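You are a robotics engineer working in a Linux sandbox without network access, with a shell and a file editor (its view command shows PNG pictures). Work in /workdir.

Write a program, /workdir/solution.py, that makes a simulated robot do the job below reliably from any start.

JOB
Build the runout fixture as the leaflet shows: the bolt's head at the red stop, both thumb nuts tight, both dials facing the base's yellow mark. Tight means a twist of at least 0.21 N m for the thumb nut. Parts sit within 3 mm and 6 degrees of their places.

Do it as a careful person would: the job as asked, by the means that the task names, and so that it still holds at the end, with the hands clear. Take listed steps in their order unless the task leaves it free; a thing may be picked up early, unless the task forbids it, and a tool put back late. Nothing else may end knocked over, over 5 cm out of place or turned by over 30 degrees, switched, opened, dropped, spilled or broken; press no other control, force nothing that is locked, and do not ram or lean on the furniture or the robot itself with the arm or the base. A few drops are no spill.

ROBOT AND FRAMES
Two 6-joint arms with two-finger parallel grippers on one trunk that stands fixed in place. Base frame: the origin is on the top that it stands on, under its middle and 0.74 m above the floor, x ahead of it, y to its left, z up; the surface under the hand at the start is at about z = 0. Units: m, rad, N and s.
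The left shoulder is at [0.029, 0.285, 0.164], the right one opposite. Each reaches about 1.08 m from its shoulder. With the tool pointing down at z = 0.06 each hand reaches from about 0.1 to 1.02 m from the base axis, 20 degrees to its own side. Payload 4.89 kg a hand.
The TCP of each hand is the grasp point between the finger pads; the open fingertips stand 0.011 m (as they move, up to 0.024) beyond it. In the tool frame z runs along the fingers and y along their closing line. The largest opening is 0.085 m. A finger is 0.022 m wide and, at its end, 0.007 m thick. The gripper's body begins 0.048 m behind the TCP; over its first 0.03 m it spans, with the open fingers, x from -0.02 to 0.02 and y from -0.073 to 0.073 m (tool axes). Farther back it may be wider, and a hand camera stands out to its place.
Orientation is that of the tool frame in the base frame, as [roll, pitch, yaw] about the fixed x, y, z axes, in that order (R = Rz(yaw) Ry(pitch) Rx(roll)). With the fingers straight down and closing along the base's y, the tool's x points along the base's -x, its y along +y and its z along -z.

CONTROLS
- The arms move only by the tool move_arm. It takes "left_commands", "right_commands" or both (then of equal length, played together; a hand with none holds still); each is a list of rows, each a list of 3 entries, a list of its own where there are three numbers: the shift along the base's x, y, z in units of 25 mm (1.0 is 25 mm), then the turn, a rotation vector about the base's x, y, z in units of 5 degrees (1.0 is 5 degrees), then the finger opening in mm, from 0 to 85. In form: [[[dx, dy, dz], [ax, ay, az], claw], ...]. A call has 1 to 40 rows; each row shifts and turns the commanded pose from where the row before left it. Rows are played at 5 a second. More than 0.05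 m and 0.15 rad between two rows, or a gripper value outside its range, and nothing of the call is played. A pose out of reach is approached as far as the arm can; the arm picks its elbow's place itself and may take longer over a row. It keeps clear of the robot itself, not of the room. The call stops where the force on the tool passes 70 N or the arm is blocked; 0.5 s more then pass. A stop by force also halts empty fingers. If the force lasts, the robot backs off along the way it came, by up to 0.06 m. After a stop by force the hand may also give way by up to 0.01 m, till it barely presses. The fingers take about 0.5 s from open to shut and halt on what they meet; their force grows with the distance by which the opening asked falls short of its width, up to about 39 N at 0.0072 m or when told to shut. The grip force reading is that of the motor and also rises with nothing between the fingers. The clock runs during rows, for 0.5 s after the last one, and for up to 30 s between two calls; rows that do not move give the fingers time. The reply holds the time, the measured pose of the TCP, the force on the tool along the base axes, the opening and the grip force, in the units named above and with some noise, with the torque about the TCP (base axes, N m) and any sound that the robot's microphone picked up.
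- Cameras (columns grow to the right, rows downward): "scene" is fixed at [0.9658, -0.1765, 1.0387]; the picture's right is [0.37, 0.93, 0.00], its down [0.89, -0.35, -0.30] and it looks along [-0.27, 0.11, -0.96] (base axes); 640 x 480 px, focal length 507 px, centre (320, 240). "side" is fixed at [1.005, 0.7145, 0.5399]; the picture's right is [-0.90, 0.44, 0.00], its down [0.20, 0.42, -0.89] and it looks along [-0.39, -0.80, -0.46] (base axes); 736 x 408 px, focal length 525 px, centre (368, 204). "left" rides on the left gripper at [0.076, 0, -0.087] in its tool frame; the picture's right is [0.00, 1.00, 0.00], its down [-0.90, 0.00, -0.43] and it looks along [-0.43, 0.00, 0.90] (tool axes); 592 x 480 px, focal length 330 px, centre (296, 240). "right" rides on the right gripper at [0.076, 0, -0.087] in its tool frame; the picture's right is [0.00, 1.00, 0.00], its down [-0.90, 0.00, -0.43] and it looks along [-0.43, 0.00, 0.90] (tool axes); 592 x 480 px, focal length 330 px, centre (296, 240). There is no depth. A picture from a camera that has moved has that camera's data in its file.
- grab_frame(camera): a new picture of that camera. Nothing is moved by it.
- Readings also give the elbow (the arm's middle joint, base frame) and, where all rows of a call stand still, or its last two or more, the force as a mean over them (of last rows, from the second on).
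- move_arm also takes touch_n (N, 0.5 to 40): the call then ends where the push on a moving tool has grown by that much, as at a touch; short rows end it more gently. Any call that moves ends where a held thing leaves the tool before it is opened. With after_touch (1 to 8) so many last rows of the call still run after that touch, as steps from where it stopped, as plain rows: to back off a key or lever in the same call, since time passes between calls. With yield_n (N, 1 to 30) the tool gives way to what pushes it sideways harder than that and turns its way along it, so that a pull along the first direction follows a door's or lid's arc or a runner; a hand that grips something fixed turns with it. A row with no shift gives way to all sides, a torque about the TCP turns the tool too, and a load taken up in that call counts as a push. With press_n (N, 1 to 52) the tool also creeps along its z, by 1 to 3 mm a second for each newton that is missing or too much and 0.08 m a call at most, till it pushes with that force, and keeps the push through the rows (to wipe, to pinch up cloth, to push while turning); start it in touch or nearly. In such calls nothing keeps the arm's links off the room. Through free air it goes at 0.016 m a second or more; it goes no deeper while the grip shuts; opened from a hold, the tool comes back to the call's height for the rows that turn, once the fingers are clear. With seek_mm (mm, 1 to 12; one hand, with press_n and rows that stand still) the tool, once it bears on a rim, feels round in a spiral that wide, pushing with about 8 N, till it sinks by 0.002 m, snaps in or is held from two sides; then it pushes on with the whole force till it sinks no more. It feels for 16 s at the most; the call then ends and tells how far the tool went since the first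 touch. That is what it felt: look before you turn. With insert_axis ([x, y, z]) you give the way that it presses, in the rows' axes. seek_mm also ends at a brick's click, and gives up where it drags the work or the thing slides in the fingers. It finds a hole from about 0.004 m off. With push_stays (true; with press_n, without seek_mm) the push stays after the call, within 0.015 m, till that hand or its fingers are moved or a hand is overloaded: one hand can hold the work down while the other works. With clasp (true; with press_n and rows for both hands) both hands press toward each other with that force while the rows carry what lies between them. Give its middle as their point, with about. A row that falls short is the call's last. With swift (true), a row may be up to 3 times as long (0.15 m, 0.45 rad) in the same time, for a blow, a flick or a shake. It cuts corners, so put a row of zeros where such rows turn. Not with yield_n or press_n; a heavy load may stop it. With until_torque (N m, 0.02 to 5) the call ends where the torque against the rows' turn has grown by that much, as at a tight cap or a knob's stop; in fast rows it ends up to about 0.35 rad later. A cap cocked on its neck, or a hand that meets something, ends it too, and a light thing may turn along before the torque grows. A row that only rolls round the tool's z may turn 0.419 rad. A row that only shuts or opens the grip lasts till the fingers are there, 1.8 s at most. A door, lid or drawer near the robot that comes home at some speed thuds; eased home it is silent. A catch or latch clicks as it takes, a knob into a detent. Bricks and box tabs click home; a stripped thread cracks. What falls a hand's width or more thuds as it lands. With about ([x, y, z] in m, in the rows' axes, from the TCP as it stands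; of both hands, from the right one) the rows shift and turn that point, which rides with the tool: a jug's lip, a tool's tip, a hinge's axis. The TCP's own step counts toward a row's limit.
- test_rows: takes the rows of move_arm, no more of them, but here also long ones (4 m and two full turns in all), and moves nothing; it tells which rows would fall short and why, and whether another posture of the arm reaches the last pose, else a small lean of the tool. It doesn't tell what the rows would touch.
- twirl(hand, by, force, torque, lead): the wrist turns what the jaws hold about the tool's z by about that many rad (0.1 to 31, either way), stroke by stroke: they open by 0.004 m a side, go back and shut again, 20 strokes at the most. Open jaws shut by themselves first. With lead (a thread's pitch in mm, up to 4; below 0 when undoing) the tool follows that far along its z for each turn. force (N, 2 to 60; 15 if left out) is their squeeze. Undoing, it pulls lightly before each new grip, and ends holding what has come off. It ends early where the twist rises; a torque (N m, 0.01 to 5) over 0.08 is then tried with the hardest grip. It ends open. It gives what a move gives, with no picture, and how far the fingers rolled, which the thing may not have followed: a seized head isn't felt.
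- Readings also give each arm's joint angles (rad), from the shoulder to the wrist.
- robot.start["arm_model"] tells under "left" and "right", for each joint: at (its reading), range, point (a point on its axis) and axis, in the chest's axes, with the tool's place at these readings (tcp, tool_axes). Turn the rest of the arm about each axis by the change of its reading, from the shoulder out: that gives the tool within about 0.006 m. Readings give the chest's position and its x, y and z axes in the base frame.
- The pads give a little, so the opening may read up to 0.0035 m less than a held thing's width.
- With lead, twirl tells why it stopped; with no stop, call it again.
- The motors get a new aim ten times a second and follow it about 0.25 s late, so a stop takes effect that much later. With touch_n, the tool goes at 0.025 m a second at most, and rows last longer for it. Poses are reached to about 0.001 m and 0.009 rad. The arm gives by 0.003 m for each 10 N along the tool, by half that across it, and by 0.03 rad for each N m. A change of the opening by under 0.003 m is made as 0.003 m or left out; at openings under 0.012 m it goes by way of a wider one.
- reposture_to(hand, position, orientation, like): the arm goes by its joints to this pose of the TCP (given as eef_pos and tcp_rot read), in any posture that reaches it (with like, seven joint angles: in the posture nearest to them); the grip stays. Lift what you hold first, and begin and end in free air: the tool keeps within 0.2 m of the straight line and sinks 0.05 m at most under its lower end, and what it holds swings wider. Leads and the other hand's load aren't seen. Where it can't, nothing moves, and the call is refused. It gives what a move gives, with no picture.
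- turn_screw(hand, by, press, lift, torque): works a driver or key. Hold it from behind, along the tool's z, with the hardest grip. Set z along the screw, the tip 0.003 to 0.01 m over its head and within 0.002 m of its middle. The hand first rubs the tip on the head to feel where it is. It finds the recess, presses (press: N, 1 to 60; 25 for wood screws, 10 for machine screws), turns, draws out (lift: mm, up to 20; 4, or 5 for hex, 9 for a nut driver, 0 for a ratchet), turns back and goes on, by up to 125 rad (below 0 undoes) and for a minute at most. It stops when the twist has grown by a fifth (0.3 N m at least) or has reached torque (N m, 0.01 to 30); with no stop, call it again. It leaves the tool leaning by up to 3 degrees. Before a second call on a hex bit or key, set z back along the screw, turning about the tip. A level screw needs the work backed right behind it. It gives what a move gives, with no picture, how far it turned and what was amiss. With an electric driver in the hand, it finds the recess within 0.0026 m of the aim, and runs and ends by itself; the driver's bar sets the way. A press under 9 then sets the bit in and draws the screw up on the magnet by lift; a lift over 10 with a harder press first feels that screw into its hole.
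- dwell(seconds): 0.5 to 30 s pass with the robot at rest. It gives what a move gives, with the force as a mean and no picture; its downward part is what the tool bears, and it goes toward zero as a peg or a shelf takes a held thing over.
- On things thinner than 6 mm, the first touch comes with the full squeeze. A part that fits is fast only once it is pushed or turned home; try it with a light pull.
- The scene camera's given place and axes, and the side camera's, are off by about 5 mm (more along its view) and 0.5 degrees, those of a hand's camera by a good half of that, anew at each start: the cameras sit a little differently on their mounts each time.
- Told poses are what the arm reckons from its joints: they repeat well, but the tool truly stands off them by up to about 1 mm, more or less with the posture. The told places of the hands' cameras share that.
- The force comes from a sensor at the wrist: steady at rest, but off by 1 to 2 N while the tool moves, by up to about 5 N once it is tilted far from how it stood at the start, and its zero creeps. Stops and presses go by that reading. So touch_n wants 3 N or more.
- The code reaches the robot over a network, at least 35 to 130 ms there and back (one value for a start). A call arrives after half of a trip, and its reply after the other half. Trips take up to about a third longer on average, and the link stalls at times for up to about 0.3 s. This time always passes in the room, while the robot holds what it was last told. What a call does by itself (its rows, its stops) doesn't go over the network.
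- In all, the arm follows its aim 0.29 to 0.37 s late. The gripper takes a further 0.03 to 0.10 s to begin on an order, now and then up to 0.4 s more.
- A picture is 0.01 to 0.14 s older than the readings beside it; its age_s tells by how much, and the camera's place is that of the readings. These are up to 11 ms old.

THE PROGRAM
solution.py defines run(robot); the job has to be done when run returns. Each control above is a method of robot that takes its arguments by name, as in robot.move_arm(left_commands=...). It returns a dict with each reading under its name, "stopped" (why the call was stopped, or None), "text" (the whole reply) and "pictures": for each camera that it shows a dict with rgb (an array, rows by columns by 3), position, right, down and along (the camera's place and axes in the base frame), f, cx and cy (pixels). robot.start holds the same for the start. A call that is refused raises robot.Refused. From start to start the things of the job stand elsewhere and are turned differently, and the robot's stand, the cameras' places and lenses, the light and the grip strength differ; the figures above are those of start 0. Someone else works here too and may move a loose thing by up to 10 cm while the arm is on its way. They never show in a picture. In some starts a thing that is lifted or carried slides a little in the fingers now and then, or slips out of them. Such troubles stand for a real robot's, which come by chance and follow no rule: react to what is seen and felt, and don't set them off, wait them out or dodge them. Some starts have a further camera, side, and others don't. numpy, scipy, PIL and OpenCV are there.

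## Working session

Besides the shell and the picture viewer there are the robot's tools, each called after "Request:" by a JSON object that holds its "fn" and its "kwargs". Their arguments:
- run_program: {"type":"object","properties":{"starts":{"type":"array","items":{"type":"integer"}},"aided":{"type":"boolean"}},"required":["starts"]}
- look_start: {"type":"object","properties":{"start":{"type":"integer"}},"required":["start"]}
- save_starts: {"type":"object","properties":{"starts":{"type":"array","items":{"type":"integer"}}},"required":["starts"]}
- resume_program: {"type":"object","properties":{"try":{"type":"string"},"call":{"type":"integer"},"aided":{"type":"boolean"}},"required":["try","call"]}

Start 0 reads:
time: 0.0
left_eef_pos: [0.5331, 0.1748, 0.3339]
left_tcp_rot: [-3.141, 0.0, -3.141]
left_wrist_force: [0.0, 0.0, 0.0]
left_ft_torque: [0.0, 0.0, 0.0]
left_gripper_width: 0.0851
left_grasp_force: 0.1
left_joint angles: [0.223, 0.056, 0.0, 1.546, 1.604, 1.571, 0.223]
left_elbow: [0.0821, 0.4081, 0.5881]
right_eef_pos: [0.5047, -0.2455, 0.3096]
right_tcp_rot: [-3.142, 0.0, -3.142]
right_wrist_force: [0.0, 0.0, 0.0]
right_ft_torque: [0.0, 0.0, 0.0]
right_gripper_width: 0.0851
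right_grasp_force: 0.2
right_joint angles: [0.089, -0.075, 0.0, 1.738, 1.663, 1.571, 0.089]
right_elbow: [0.0279, -0.4159, 0.588]
chest position: [-0.0003, -0.0002, 0.164]
chest axes: [[1.0, 0.0, 0.0], [0.0, 1.0, 0.0], [0.0, 0.0, 1.0]]
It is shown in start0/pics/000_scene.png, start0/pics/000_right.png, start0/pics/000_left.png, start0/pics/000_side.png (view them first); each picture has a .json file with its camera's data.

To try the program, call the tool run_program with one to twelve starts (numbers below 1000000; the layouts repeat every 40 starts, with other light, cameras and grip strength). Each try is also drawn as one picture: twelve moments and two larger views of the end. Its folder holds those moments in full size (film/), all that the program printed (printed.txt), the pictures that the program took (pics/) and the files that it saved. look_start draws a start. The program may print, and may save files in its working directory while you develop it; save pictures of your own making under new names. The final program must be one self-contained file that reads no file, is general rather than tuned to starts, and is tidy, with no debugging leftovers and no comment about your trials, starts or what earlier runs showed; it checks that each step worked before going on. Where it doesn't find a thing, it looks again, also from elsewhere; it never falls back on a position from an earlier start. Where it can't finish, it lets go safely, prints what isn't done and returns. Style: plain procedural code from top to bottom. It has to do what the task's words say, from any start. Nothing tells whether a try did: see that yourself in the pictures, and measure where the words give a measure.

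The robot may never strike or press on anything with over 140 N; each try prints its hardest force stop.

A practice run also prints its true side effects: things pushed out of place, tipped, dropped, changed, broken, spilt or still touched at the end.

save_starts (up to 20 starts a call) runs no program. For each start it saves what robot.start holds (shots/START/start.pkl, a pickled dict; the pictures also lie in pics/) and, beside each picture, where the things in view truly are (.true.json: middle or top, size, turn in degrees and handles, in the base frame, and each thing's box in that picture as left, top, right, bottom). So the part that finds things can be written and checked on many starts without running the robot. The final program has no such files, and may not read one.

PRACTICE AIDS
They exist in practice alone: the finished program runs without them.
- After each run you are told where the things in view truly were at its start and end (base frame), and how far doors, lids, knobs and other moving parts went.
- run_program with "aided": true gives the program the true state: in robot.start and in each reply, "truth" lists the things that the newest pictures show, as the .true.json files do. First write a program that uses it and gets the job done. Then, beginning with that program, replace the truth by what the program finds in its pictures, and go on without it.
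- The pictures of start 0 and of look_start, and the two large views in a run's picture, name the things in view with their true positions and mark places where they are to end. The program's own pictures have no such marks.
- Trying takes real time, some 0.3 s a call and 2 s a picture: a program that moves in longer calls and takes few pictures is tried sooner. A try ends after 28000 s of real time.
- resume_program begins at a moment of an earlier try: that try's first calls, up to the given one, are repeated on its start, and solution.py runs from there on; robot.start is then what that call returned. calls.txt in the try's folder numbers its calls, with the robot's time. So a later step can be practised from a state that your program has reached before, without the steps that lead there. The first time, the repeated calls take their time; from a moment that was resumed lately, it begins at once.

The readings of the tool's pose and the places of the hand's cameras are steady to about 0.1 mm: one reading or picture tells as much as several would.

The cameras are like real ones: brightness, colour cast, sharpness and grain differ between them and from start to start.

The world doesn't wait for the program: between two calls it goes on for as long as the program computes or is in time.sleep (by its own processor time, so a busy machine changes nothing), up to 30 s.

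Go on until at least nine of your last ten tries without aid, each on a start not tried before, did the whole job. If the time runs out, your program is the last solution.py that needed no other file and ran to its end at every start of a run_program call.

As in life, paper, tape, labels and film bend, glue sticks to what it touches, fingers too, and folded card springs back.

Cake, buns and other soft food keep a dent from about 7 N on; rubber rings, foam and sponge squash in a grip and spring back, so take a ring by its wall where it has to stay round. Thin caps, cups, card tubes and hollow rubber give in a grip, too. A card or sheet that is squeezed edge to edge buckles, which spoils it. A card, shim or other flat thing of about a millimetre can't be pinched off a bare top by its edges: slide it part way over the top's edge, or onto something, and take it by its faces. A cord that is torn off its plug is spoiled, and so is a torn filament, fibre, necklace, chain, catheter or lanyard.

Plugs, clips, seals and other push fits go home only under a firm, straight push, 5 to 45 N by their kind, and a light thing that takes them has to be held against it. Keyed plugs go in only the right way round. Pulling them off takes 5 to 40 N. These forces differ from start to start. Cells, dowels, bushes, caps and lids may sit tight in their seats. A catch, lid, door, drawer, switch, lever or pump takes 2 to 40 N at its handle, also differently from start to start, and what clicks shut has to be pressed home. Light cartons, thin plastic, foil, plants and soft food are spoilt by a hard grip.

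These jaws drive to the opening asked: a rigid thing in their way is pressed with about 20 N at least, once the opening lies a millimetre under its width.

```bash
cd /workdir; ls -laR . | head -50; for f in start0/pics/*.json; do echo $f; cat $f; echo; done; nproc; free -g; python3 -c "import cv2, numpy, scipy; print(cv2.__version__, numpy.__version__, scipy.__version__)"
```

```text
.:
total 16
drwxr-xr-x  4 agent agent 4096 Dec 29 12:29 .
drwxr-xr-x 22 root  root  4096 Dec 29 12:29 ..
drwxr-xr-x  2 agent agent 4096 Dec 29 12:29 pics
drwxr-xr-x  3 agent agent 4096 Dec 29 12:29 start0

./pics:
total 8
drwxr-xr-x 2 agent agent 4096 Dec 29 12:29 .
drwxr-xr-x 4 agent agent 4096 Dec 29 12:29 ..

./start0:
total 12
drwxr-xr-x 3 agent agent 4096 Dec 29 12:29 .
drwxr-xr-x 4 agent agent 4096 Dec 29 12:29 ..
drwxr-xr-x 2 agent agent 4096 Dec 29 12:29 pics

./start0/pics:
total 1656
drwxr-xr-x 2 agent agent   4096 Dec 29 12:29 .
drwxr-xr-x 3 agent agent   4096 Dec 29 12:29 ..
-rw-r--r-- 1 agent agent    194 Jan  1  1970 000_left.json
-rw-r--r-- 1 agent agent 366967 Jan  1  1970 000_left.png
-rw-r--r-- 1 agent agent    194 Jan  1  1970 000_right.json
-rw-r--r-- 1 agent agent 353343 Jan  1  1970 000_right.png
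-rw-r--r-- 1 agent agent    198 Jan  1  1970 000_scene.json
-rw-r--r-- 1 agent agent 449851 Jan  1  1970 000_scene.png
-rw-r--r-- 1 agent agent    197 Jan  1  1970 000_side.json
-rw-r--r-- 1 agent agent 491838 Jan  1  1970 000_side.png
start0/pics/000_left.json
{"position": [0.4565, 0.1749, 0.4213], "right": [0.0002, 1.0, -0.0004], "down": [0.9018, 0.0001, 0.432], "along": [0.432, -0.0005, -0.9018], "f": 329.8, "cx": 296.0, "cy": 240.0, "age_s": 0.047}
start0/pics/000_right.json
{"position": [0.4271, -0.2443, 0.3961], "right": [0.0003, 1.0, -0.0008], "down": [0.9021, 0.0, 0.4314], "along": [0.4314, -0.0009, -0.9021], "f": 329.8, "cx": 296.0, "cy": 240.0, "age_s": 0.032}
start0/pics/000_scene.json
{"position": [0.9658, -0.1765, 1.0387], "right": [0.3704, 0.9289, 0.0], "down": [0.8875, -0.3539, -0.2952], "along": [-0.2742, 0.1093, -0.9554], "f": 507.0, "cx": 320.0, "cy": 240.0, "age_s": 0.121}
start0/pics/000_side.json
{"position": [1.005, 0.7145, 0.5399], "right": [-0.8984, 0.4392, 0.0], "down": [0.2041, 0.4174, -0.8855], "along": [-0.3889, -0.7955, -0.4646], "f": 525.3, "cx": 368.0, "cy": 204.0, "age_s": 0.118}
2
               total        used        free      shared  buff/cache   available
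Mem:               3           0           3           0           0           3
Swap:              0           0           0
4.12.0 2.3.5 1.16.1
```

View /workdir/start0/pics/000_scene.png

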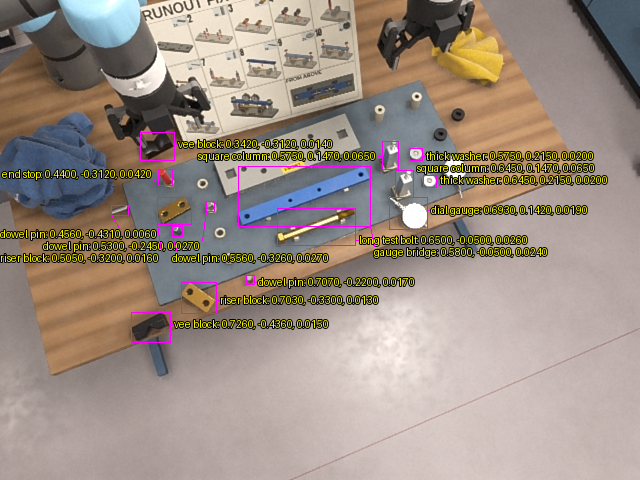

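View /workdir/start0/pics/000_right.png

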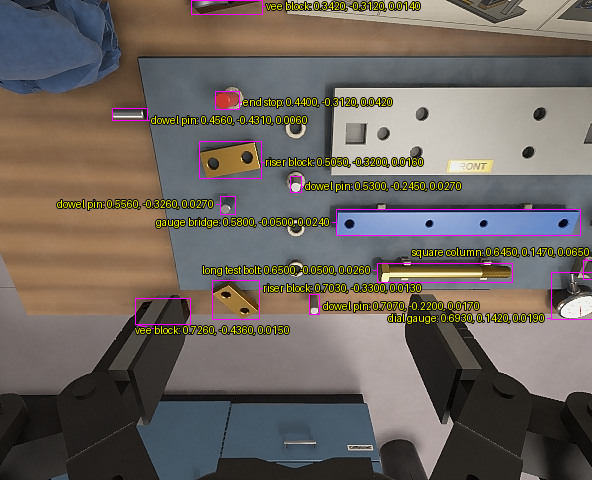

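View /workdir/start0/pics/000_left.png

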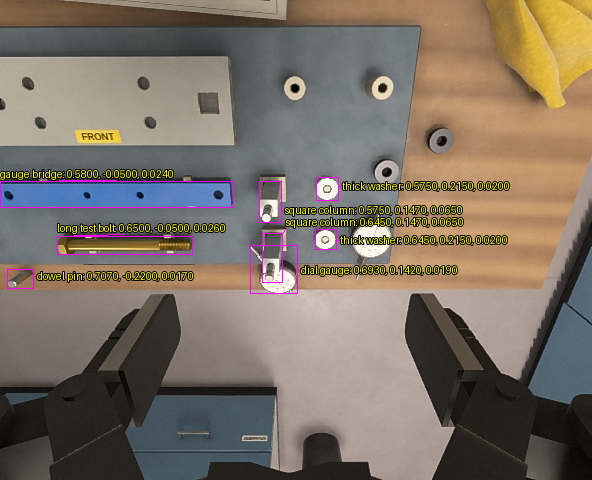

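View /workdir/start0/pics/000_side.png

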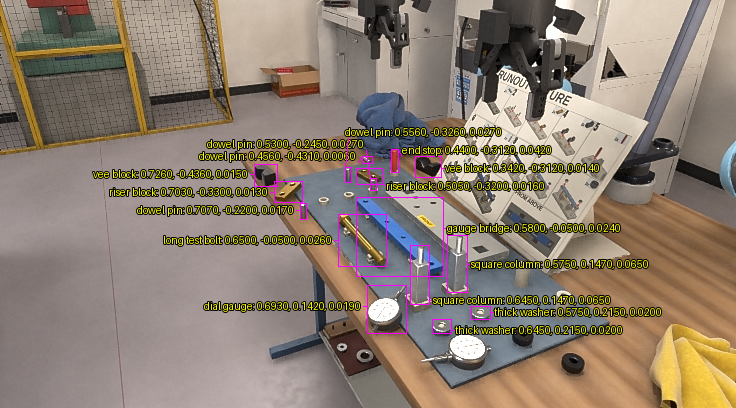

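Request:
{"fn": "save_starts", "kwargs": {"starts": [0,1,2,3,4,5,6,7,8,9,10,11,12,13,14,15,16,17,18,19]}}

```text
shots/0: start.pkl, pics/000_scene.true.json, pics/000_right.true.json, pics/000_left.true.json, pics/000_side.true.json
shots/1: start.pkl, pics/000_scene.true.json, pics/000_right.true.json, pics/000_left.true.json, pics/000_side.true.json
shots/2: start.pkl, pics/000_scene.true.json, pics/000_right.true.json, pics/000_left.true.json, pics/000_side.true.json
shots/3: start.pkl, pics/000_scene.true.json, pics/000_right.true.json, pics/000_left.true.json, pics/000_side.true.json
shots/4: start.pkl, pics/000_scene.true.json, pics/000_right.true.json, pics/000_left.true.json, pics/000_side.true.json
shots/5: start.pkl, pics/000_scene.true.json, pics/000_right.true.json, pics/000_left.true.json, pics/000_side.true.json
shots/6: start.pkl, pics/000_scene.true.json, pics/000_right.true.json, pics/000_left.true.json, pics/000_side.true.json
shots/7: start.pkl, pics/000_scene.true.json, pics/000_right.true.json, pics/000_left.true.json, pics/000_side.true.json
shots/8: start.pkl, pics/000_scene.true.json, pics/000_right.true.json, pics/000_left.true.json, pics/000_side.true.json
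shots/9: start.pkl, pics/000_scene.true.json, pics/000_right.true.json, pics/000_left.true.json, pics/000_side.true.json
shots/10: start.pkl, pics/000_scene.true.json, pics/000_right.true.json, pics/000_left.true.json, pics/000_side.true.json
shots/11: start.pkl, pics/000_scene.true.json, pics/000_right.true.json, pics/000_left.true.json, pics/000_side.true.json
shots/12: start.pkl, pics/000_scene.true.json, pics/000_right.true.json, pics/000_left.true.json, pics/000_side.true.json
shots/13: start.pkl, pics/000_scene.true.json, pics/000_right.true.json, pics/000_left.true.json, pics/000_side.true.json
shots/14: start.pkl, pics/000_scene.true.json, pics/000_right.true.json, pics/000_left.true.json, pics/000_side.true.json
shots/15: start.pkl, pics/000_scene.true.json, pics/000_right.true.json, pics/000_left.true.json, pics/000_side.true.json
shots/16: start.pkl, pics/000_scene.true.json, pics/000_right.true.json, pics/000_left.true.json, pics/000_side.true.json
shots/17: start.pkl, pics/000_scene.true.json, pics/000_right.true.json, pics/000_left.true.json, pics/000_side.true.json
shots/18: start.pkl, pics/000_scene.true.json, pics/000_right.true.json, pics/000_left.true.json, pics/000_side.true.json
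shots/19: start.pkl, pics/000_scene.true.json, pics/000_right.true.json, pics/000_left.true.json, pics/000_side.true.json
```

```bash
cd /workdir; ls shots/0 shots/0/pics; cat shots/0/pics/000_scene.true.json; echo; python3 -c "
import pickle
s=pickle.load(open('shots/0/start.pkl','rb'))
for k,v in s.items():
    if k=='pictures': print(k, {c:{a:(b.shape if hasattr(b,'shape') else b) for a,b in p.items()} for c,p in v.items()})
    else: print(k, v)
"
```

```text
shots/0:
pics
start.pkl

shots/0/pics:
000_left.json
000_left.png
000_left.true.json
000_right.json
000_right.png
000_right.true.json
000_scene.json
000_scene.png
000_scene.true.json
000_side.json
000_side.png
000_side.true.json
{"time_s": 0.0, "things": [{"name": "dowel pin", "centre": [0.707, -0.22, 0.017], "size": [0.012, 0.012, 0.034], "yaw": 122.0, "tilt": 0, "foot_top_z": [0.0, 0.034], "box": [246, 275, 254, 284]}, {"name": "dowel pin", "centre": [0.456, -0.431, 0.006], "size": [0.012, 0.012, 0.034], "yaw": 180.0, "tilt": 90, "foot_top_z": [-0.002, 0.014], "box": [111, 205, 128, 215]}, {"name": "dowel pin", "centre": [0.53, -0.245, 0.027], "size": [0.012, 0.012, 0.034], "yaw": 90.0, "tilt": 0, "foot_top_z": [0.01, 0.044], "box": [206, 201, 214, 211]}, {"name": "dowel pin", "centre": [0.556, -0.326, 0.027], "size": [0.012, 0.012, 0.034], "yaw": -42.0, "tilt": 0, "foot_top_z": [0.01, 0.044], "box": [172, 226, 182, 236]}, {"name": "riser block", "centre": [0.703, -0.33, 0.013], "size": [0.03, 0.064, 0.012], "yaw": 123.0, "tilt": 12, "foot_top_z": [0.0, 0.027], "box": [181, 282, 216, 313]}, {"name": "vee block", "centre": [0.726, -0.436, 0.015], "size": [0.03, 0.064, 0.028], "yaw": -174.0, "tilt": 90, "foot_top_z": [0.0, 0.03], "box": [131, 312, 170, 342]}, {"name": "riser block", "centre": [0.505, -0.32, 0.016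], "size": [0.03, 0.064, 0.012], "yaw": 10.0, "tilt": 0, "foot_top_z": [0.01, 0.022], "box": [157, 197, 191, 224]}, {"name": "vee block", "centre": [0.342, -0.312, 0.014], "size": [0.03, 0.064, 0.028], "yaw": -170.0, "tilt": 0, "foot_top_z": [0.0, 0.028], "box": [140, 132, 174, 160]}, {"name": "end stop", "centre": [0.44, -0.312, 0.042], "size": [0.014, 0.014, 0.064], "yaw": 90.0, "tilt": 0, "foot_top_z": [0.01, 0.074], "box": [158, 169, 172, 185]}, {"name": "long test bolt", "centre": [0.65, -0.05, 0.026], "size": [0.024, 0.028, 0.17], "yaw": 180.0, "tilt": 90, "foot_top_z": [0.013, 0.039], "box": [277, 208, 355, 245]}, {"name": "gauge bridge", "centre": [0.58, -0.05, 0.024], "size": [0.29, 0.03, 0.012], "yaw": 90.0, "tilt": 0, "foot_top_z": [0.018, 0.03], "box": [238, 166, 370, 226]}, {"name": "square column", "centre": [0.645, 0.147, 0.065], "size": [0.02, 0.02, 0.11], "yaw": 90.0, "tilt": 0, "foot_top_z": [0.01, 0.12], "box": [395, 170, 413, 197]}, {"name": "thick washer", "centre": [0.645, 0.215, 0.02], "size": [0.026, 0.026, 0.004], "yaw": 90.0, "tilt": 0, "foot_top_z": [0.018, 0.022], "box": [423, 175, 436, 187]}, {"name": "square column", "centre": [0.575, 0.147, 0.065], "size": [0.02, 0.02, 0.11], "yaw": 90.0, "tilt": 0, "foot_top_z": [0.01, 0.12], "box": [382, 141, 398, 169]}, {"name": "thick washer", "centre": [0.575, 0.215, 0.02], "size": [0.026, 0.026, 0.004], "yaw": 90.0, "tilt": 0, "foot_top_z": [0.018, 0.022], "box": [409, 148, 422, 160]}, {"name": "dial gauge", "centre": [0.693, 0.142, 0.019], "size": [0.054, 0.019, 0.102], "yaw": -59.0, "tilt": 102, "foot_top_z": [-0.004, 0.043], "box": [389, 197, 427, 229]}]}
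stopped None
text time: 0.0
left_eef_pos: [0.5331, 0.1748, 0.3339]
left_tcp_rot: [-3.141, 0.0, -3.141]
left_wrist_force: [0.0, 0.0, 0.0]
left_ft_torque: [0.0, 0.0, 0.0]
left_gripper_width: 0.0851
left_grasp_force: 0.1
left_joint angles: [0.223, 0.056, 0.0, 1.546, 1.604, 1.571, 0.223]
left_elbow: [0.0821, 0.4081, 0.5881]
right_eef_pos: [0.5047, -0.2455, 0.3096]
right_tcp_rot: [-3.142, 0.0, -3.142]
right_wrist_force: [0.0, 0.0, 0.0]
right_ft_torque: [0.0, 0.0, 0.0]
right_gripper_width: 0.0851
right_grasp_force: 0.2
right_joint angles: [0.089, -0.075, 0.0, 1.738, 1.663, 1.571, 0.089]
right_elbow: [0.0279, -0.4159, 0.588]
chest position: [-0.0003, -0.0002, 0.164]
chest axes: [[1.0, 0.0, 0.0], [0.0, 1.0, 0.0], [0.0, 0.0, 1.0]]
time 0.0
left_eef_pos [0.5331, 0.1748, 0.3339]
left_tcp_rot [-3.141, 0.0, -3.141]
left_wrist_force [0.0, 0.0, 0.0]
left_ft_torque [0.0, 0.0, 0.0]
left_gripper_width 0.0851
left_grasp_force 0.1
left_joint angles [0.223, 0.056, 0.0, 1.546, 1.604, 1.571, 0.223]
left_elbow [0.0821, 0.4081, 0.5881]
right_eef_pos [0.5047, -0.2455, 0.3096]
right_tcp_rot [-3.142, 0.0, -3.142]
right_wrist_force [0.0, 0.0, 0.0]
right_ft_torque [0.0, 0.0, 0.0]
right_gripper_width 0.0851
right_grasp_force 0.2
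right_joint angles [0.089, -0.075, 0.0, 1.738, 1.663, 1.571, 0.089]
right_elbow [0.0279, -0.4159, 0.588]
chest position [-0.0003, -0.0002, 0.164]
chest axes [[1.0, 0.0, 0.0], [0.0, 1.0, 0.0], [0.0, 0.0, 1.0]]
pictures {'scene': {'position': (3,), 'right': (3,), 'down': (3,), 'along': (3,), 'f': 507.0, 'cx': 320.0, 'cy': 240.0, 'age_s': 0.121, 'rgb': (480, 640, 3)}, 'right': {'position': (3,), 'right': (3,), 'down': (3,), 'along': (3,), 'f': 329.8, 'cx': 296.0, 'cy': 240.0, 'age_s': 0.032, 'rgb': (480, 592, 3)}, 'left': {'position': (3,), 'right': (3,), 'down': (3,), 'along': (3,), 'f': 329.8, 'cx': 296.0, 'cy': 240.0, 'age_s': 0.047, 'rgb': (480, 592, 3)}, 'side': {'position': (3,), 'right': (3,), 'down': (3,), 'along': (3,), 'f': 525.3, 'cx': 368.0, 'cy': 204.0, 'age_s': 0.118, 'rgb': (408, 736, 3)}}
arm_model {'left': {'at': [0.22375, 0.05603, 0.0, 1.54706, 1.60343, 1.5708, 0.22375], 'range': [[-2.96706, 2.96706], [-1.65806, 1.95477], [0.0, 0.0], [0.03491, 2.86234], [-1.15192, 4.76475], [-2.96706, 2.96706], [-3.05433, 3.05433]], 'point': [[0.06, 0.42, 0.0], [0.0294, 0.2854, 0.0], [0.0294, 0.2854, 0.0], [0.0816, 0.4079, 0.4244], [0.4637, 0.3209, 0.4117], [0.4355, 0.1971, 0.4117], [0.533, 0.1749, 0.3118]], 'axis': [[0.0, 0.0, -1.0], [0.222, 0.9751, 0.0], [0.0, 0.0, 0.0], [0.222, 0.9751, 0.0], [-0.222, -0.9751, 0.0], [0.9751, -0.222, 0.0004], [-0.0003, 0.0001, 1.0]], 'slides': [False, False, False, False, False, False, False], 'tcp': [0.5331, 0.1749, 0.1697], 'tool_axes': [[-1.0, 0.0001, -0.0003], [0.0001, 1.0, -0.0001], [0.0003, -0.0001, -1.0]]}, 'right': {'at': [0.08971, -0.07505, 0.0, 1.73817, 1.66312, 1.57062, 0.08971], 'range': [[-2.96706, 2.96706], [-1.65806, 1.95477], [0.0, 0.0], [0.03491, 2.86234], [-1.15192, 4.76475], [-2.96706, 2.96706], [-3.05433, 3.05433]], 'point':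 [[0.06, -0.42, 0.0], [0.0476, -0.2826, 0.0], [0.0476, -0.2826, 0.0], [0.0276, -0.4159, 0.4238], [0.4164, -0.3809, 0.3877], [0.405, -0.2544, 0.3877], [0.5046, -0.2454, 0.2877]], 'axis': [[0.0, 0.0, 1.0], [-0.0896, 0.996, 0.0], [0.0, 0.0, 0.0], [-0.0896, 0.996, 0.0], [0.0896, -0.996, 0.0], [-0.996, -0.0896, 0.0001], [-0.0001, 0.0001, -1.0]], 'slides': [False, False, False, False, False, False, False], 'tcp': [0.5046, -0.2454, 0.1456], 'tool_axes': [[-1.0, -0.0001, 0.0001], [-0.0001, 1.0, 0.0001], [-0.0001, 0.0001, -1.0]]}}
```

Request:
{"fn": "save_starts", "kwargs": {"starts": [20,21,22,23,24,25,26,27,28,29,30,31,32,33,34,35,36,37,38,39]}}

```text
shots/20: start.pkl, pics/000_scene.true.json, pics/000_right.true.json, pics/000_left.true.json, pics/000_side.true.json
shots/21: start.pkl, pics/000_scene.true.json, pics/000_right.true.json, pics/000_left.true.json, pics/000_side.true.json
shots/22: start.pkl, pics/000_scene.true.json, pics/000_right.true.json, pics/000_left.true.json, pics/000_side.true.json
shots/23: start.pkl, pics/000_scene.true.json, pics/000_right.true.json, pics/000_left.true.json, pics/000_side.true.json
shots/24: start.pkl, pics/000_scene.true.json, pics/000_right.true.json, pics/000_left.true.json, pics/000_side.true.json
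shots/25: start.pkl, pics/000_scene.true.json, pics/000_right.true.json, pics/000_left.true.json, pics/000_side.true.json
shots/26: start.pkl, pics/000_scene.true.json, pics/000_right.true.json, pics/000_left.true.json, pics/000_side.true.json
shots/27: start.pkl, pics/000_scene.true.json, pics/000_right.true.json, pics/000_left.true.json, pics/000_side.true.json
shots/28: start.pkl, pics/000_scene.true.json, pics/000_right.true.json, pics/000_left.true.json, pics/000_side.true.json
shots/29: start.pkl, pics/000_scene.true.json, pics/000_right.true.json, pics/000_left.true.json, pics/000_side.true.json
shots/30: start.pkl, pics/000_scene.true.json, pics/000_right.true.json, pics/000_left.true.json, pics/000_side.true.json
shots/31: start.pkl, pics/000_scene.true.json, pics/000_right.true.json, pics/000_left.true.json, pics/000_side.true.json
shots/32: start.pkl, pics/000_scene.true.json, pics/000_right.true.json, pics/000_left.true.json, pics/000_side.true.json
shots/33: start.pkl, pics/000_scene.true.json, pics/000_right.true.json, pics/000_left.true.json, pics/000_side.true.json
shots/34: start.pkl, pics/000_scene.true.json, pics/000_right.true.json, pics/000_left.true.json, pics/000_side.true.json
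shots/35: start.pkl, pics/000_scene.true.json, pics/000_right.true.json, pics/000_left.true.json, pics/000_side.true.json
shots/36: start.pkl, pics/000_scene.true.json, pics/000_right.true.json, pics/000_left.true.json, pics/000_side.true.json
shots/37: start.pkl, pics/000_scene.true.json, pics/000_right.true.json, pics/000_left.true.json, pics/000_side.true.json
shots/38: start.pkl, pics/000_scene.true.json, pics/000_right.true.json, pics/000_left.true.json, pics/000_side.true.json
shots/39: start.pkl, pics/000_scene.true.json, pics/000_right.true.json, pics/000_left.true.json, pics/000_side.true.json
```

```bash
cd /workdir; mkdir -p tmp; cat > tools.py <<'E'
import pickle, json, numpy as np, cv2
from PIL import Image
def load(i): return pickle.load(open(f'/workdir/shots/{i}/start.pkl','rb'))
def truth(i):
    out={}
    for c in ['scene','left','right','side']:
        try: t=json.load(open(f'/workdir/shots/{i}/pics/000_{c}.true.json'))
        except Exception: continue
        for th in t['things']:
            out[(th['name'],tuple(th['centre']))]=th
    return list(out.values())
def sheet(ims,cols,path,scale=1):
    h=max(i.shape[0] for i in ims); w=max(i.shape[1] for i in ims)
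    rows=(len(ims)+cols-1)//cols
    S=np.zeros((rows*h,cols*w,3),np.uint8)
    for k,i in enumerate(ims):
        S[k//cols*h:k//cols*h+i.shape[0],k%cols*w:k%cols*w+i.shape[1]]=i
    if scale!=1: S=cv2.resize(S,None,fx=scale,fy=scale,interpolation=cv2.INTER_AREA if scale<1 else cv2.INTER_CUBIC)
    Image.fromarray(S).save(path)
E
python3 -c "
from tools import *
s=load(0)
sheet([s['pictures']['scene']['rgb'][0:360,60:520]],1,'tmp/a.png',3)
sheet([s['pictures']['side']['rgb'][50:408,230:680]],1,'tmp/b.png',3)
sheet([load(i)['pictures']['scene']['rgb'] for i in range(1,10)],3,'tmp/c.png',1)
"
```

```text
(no output)
```

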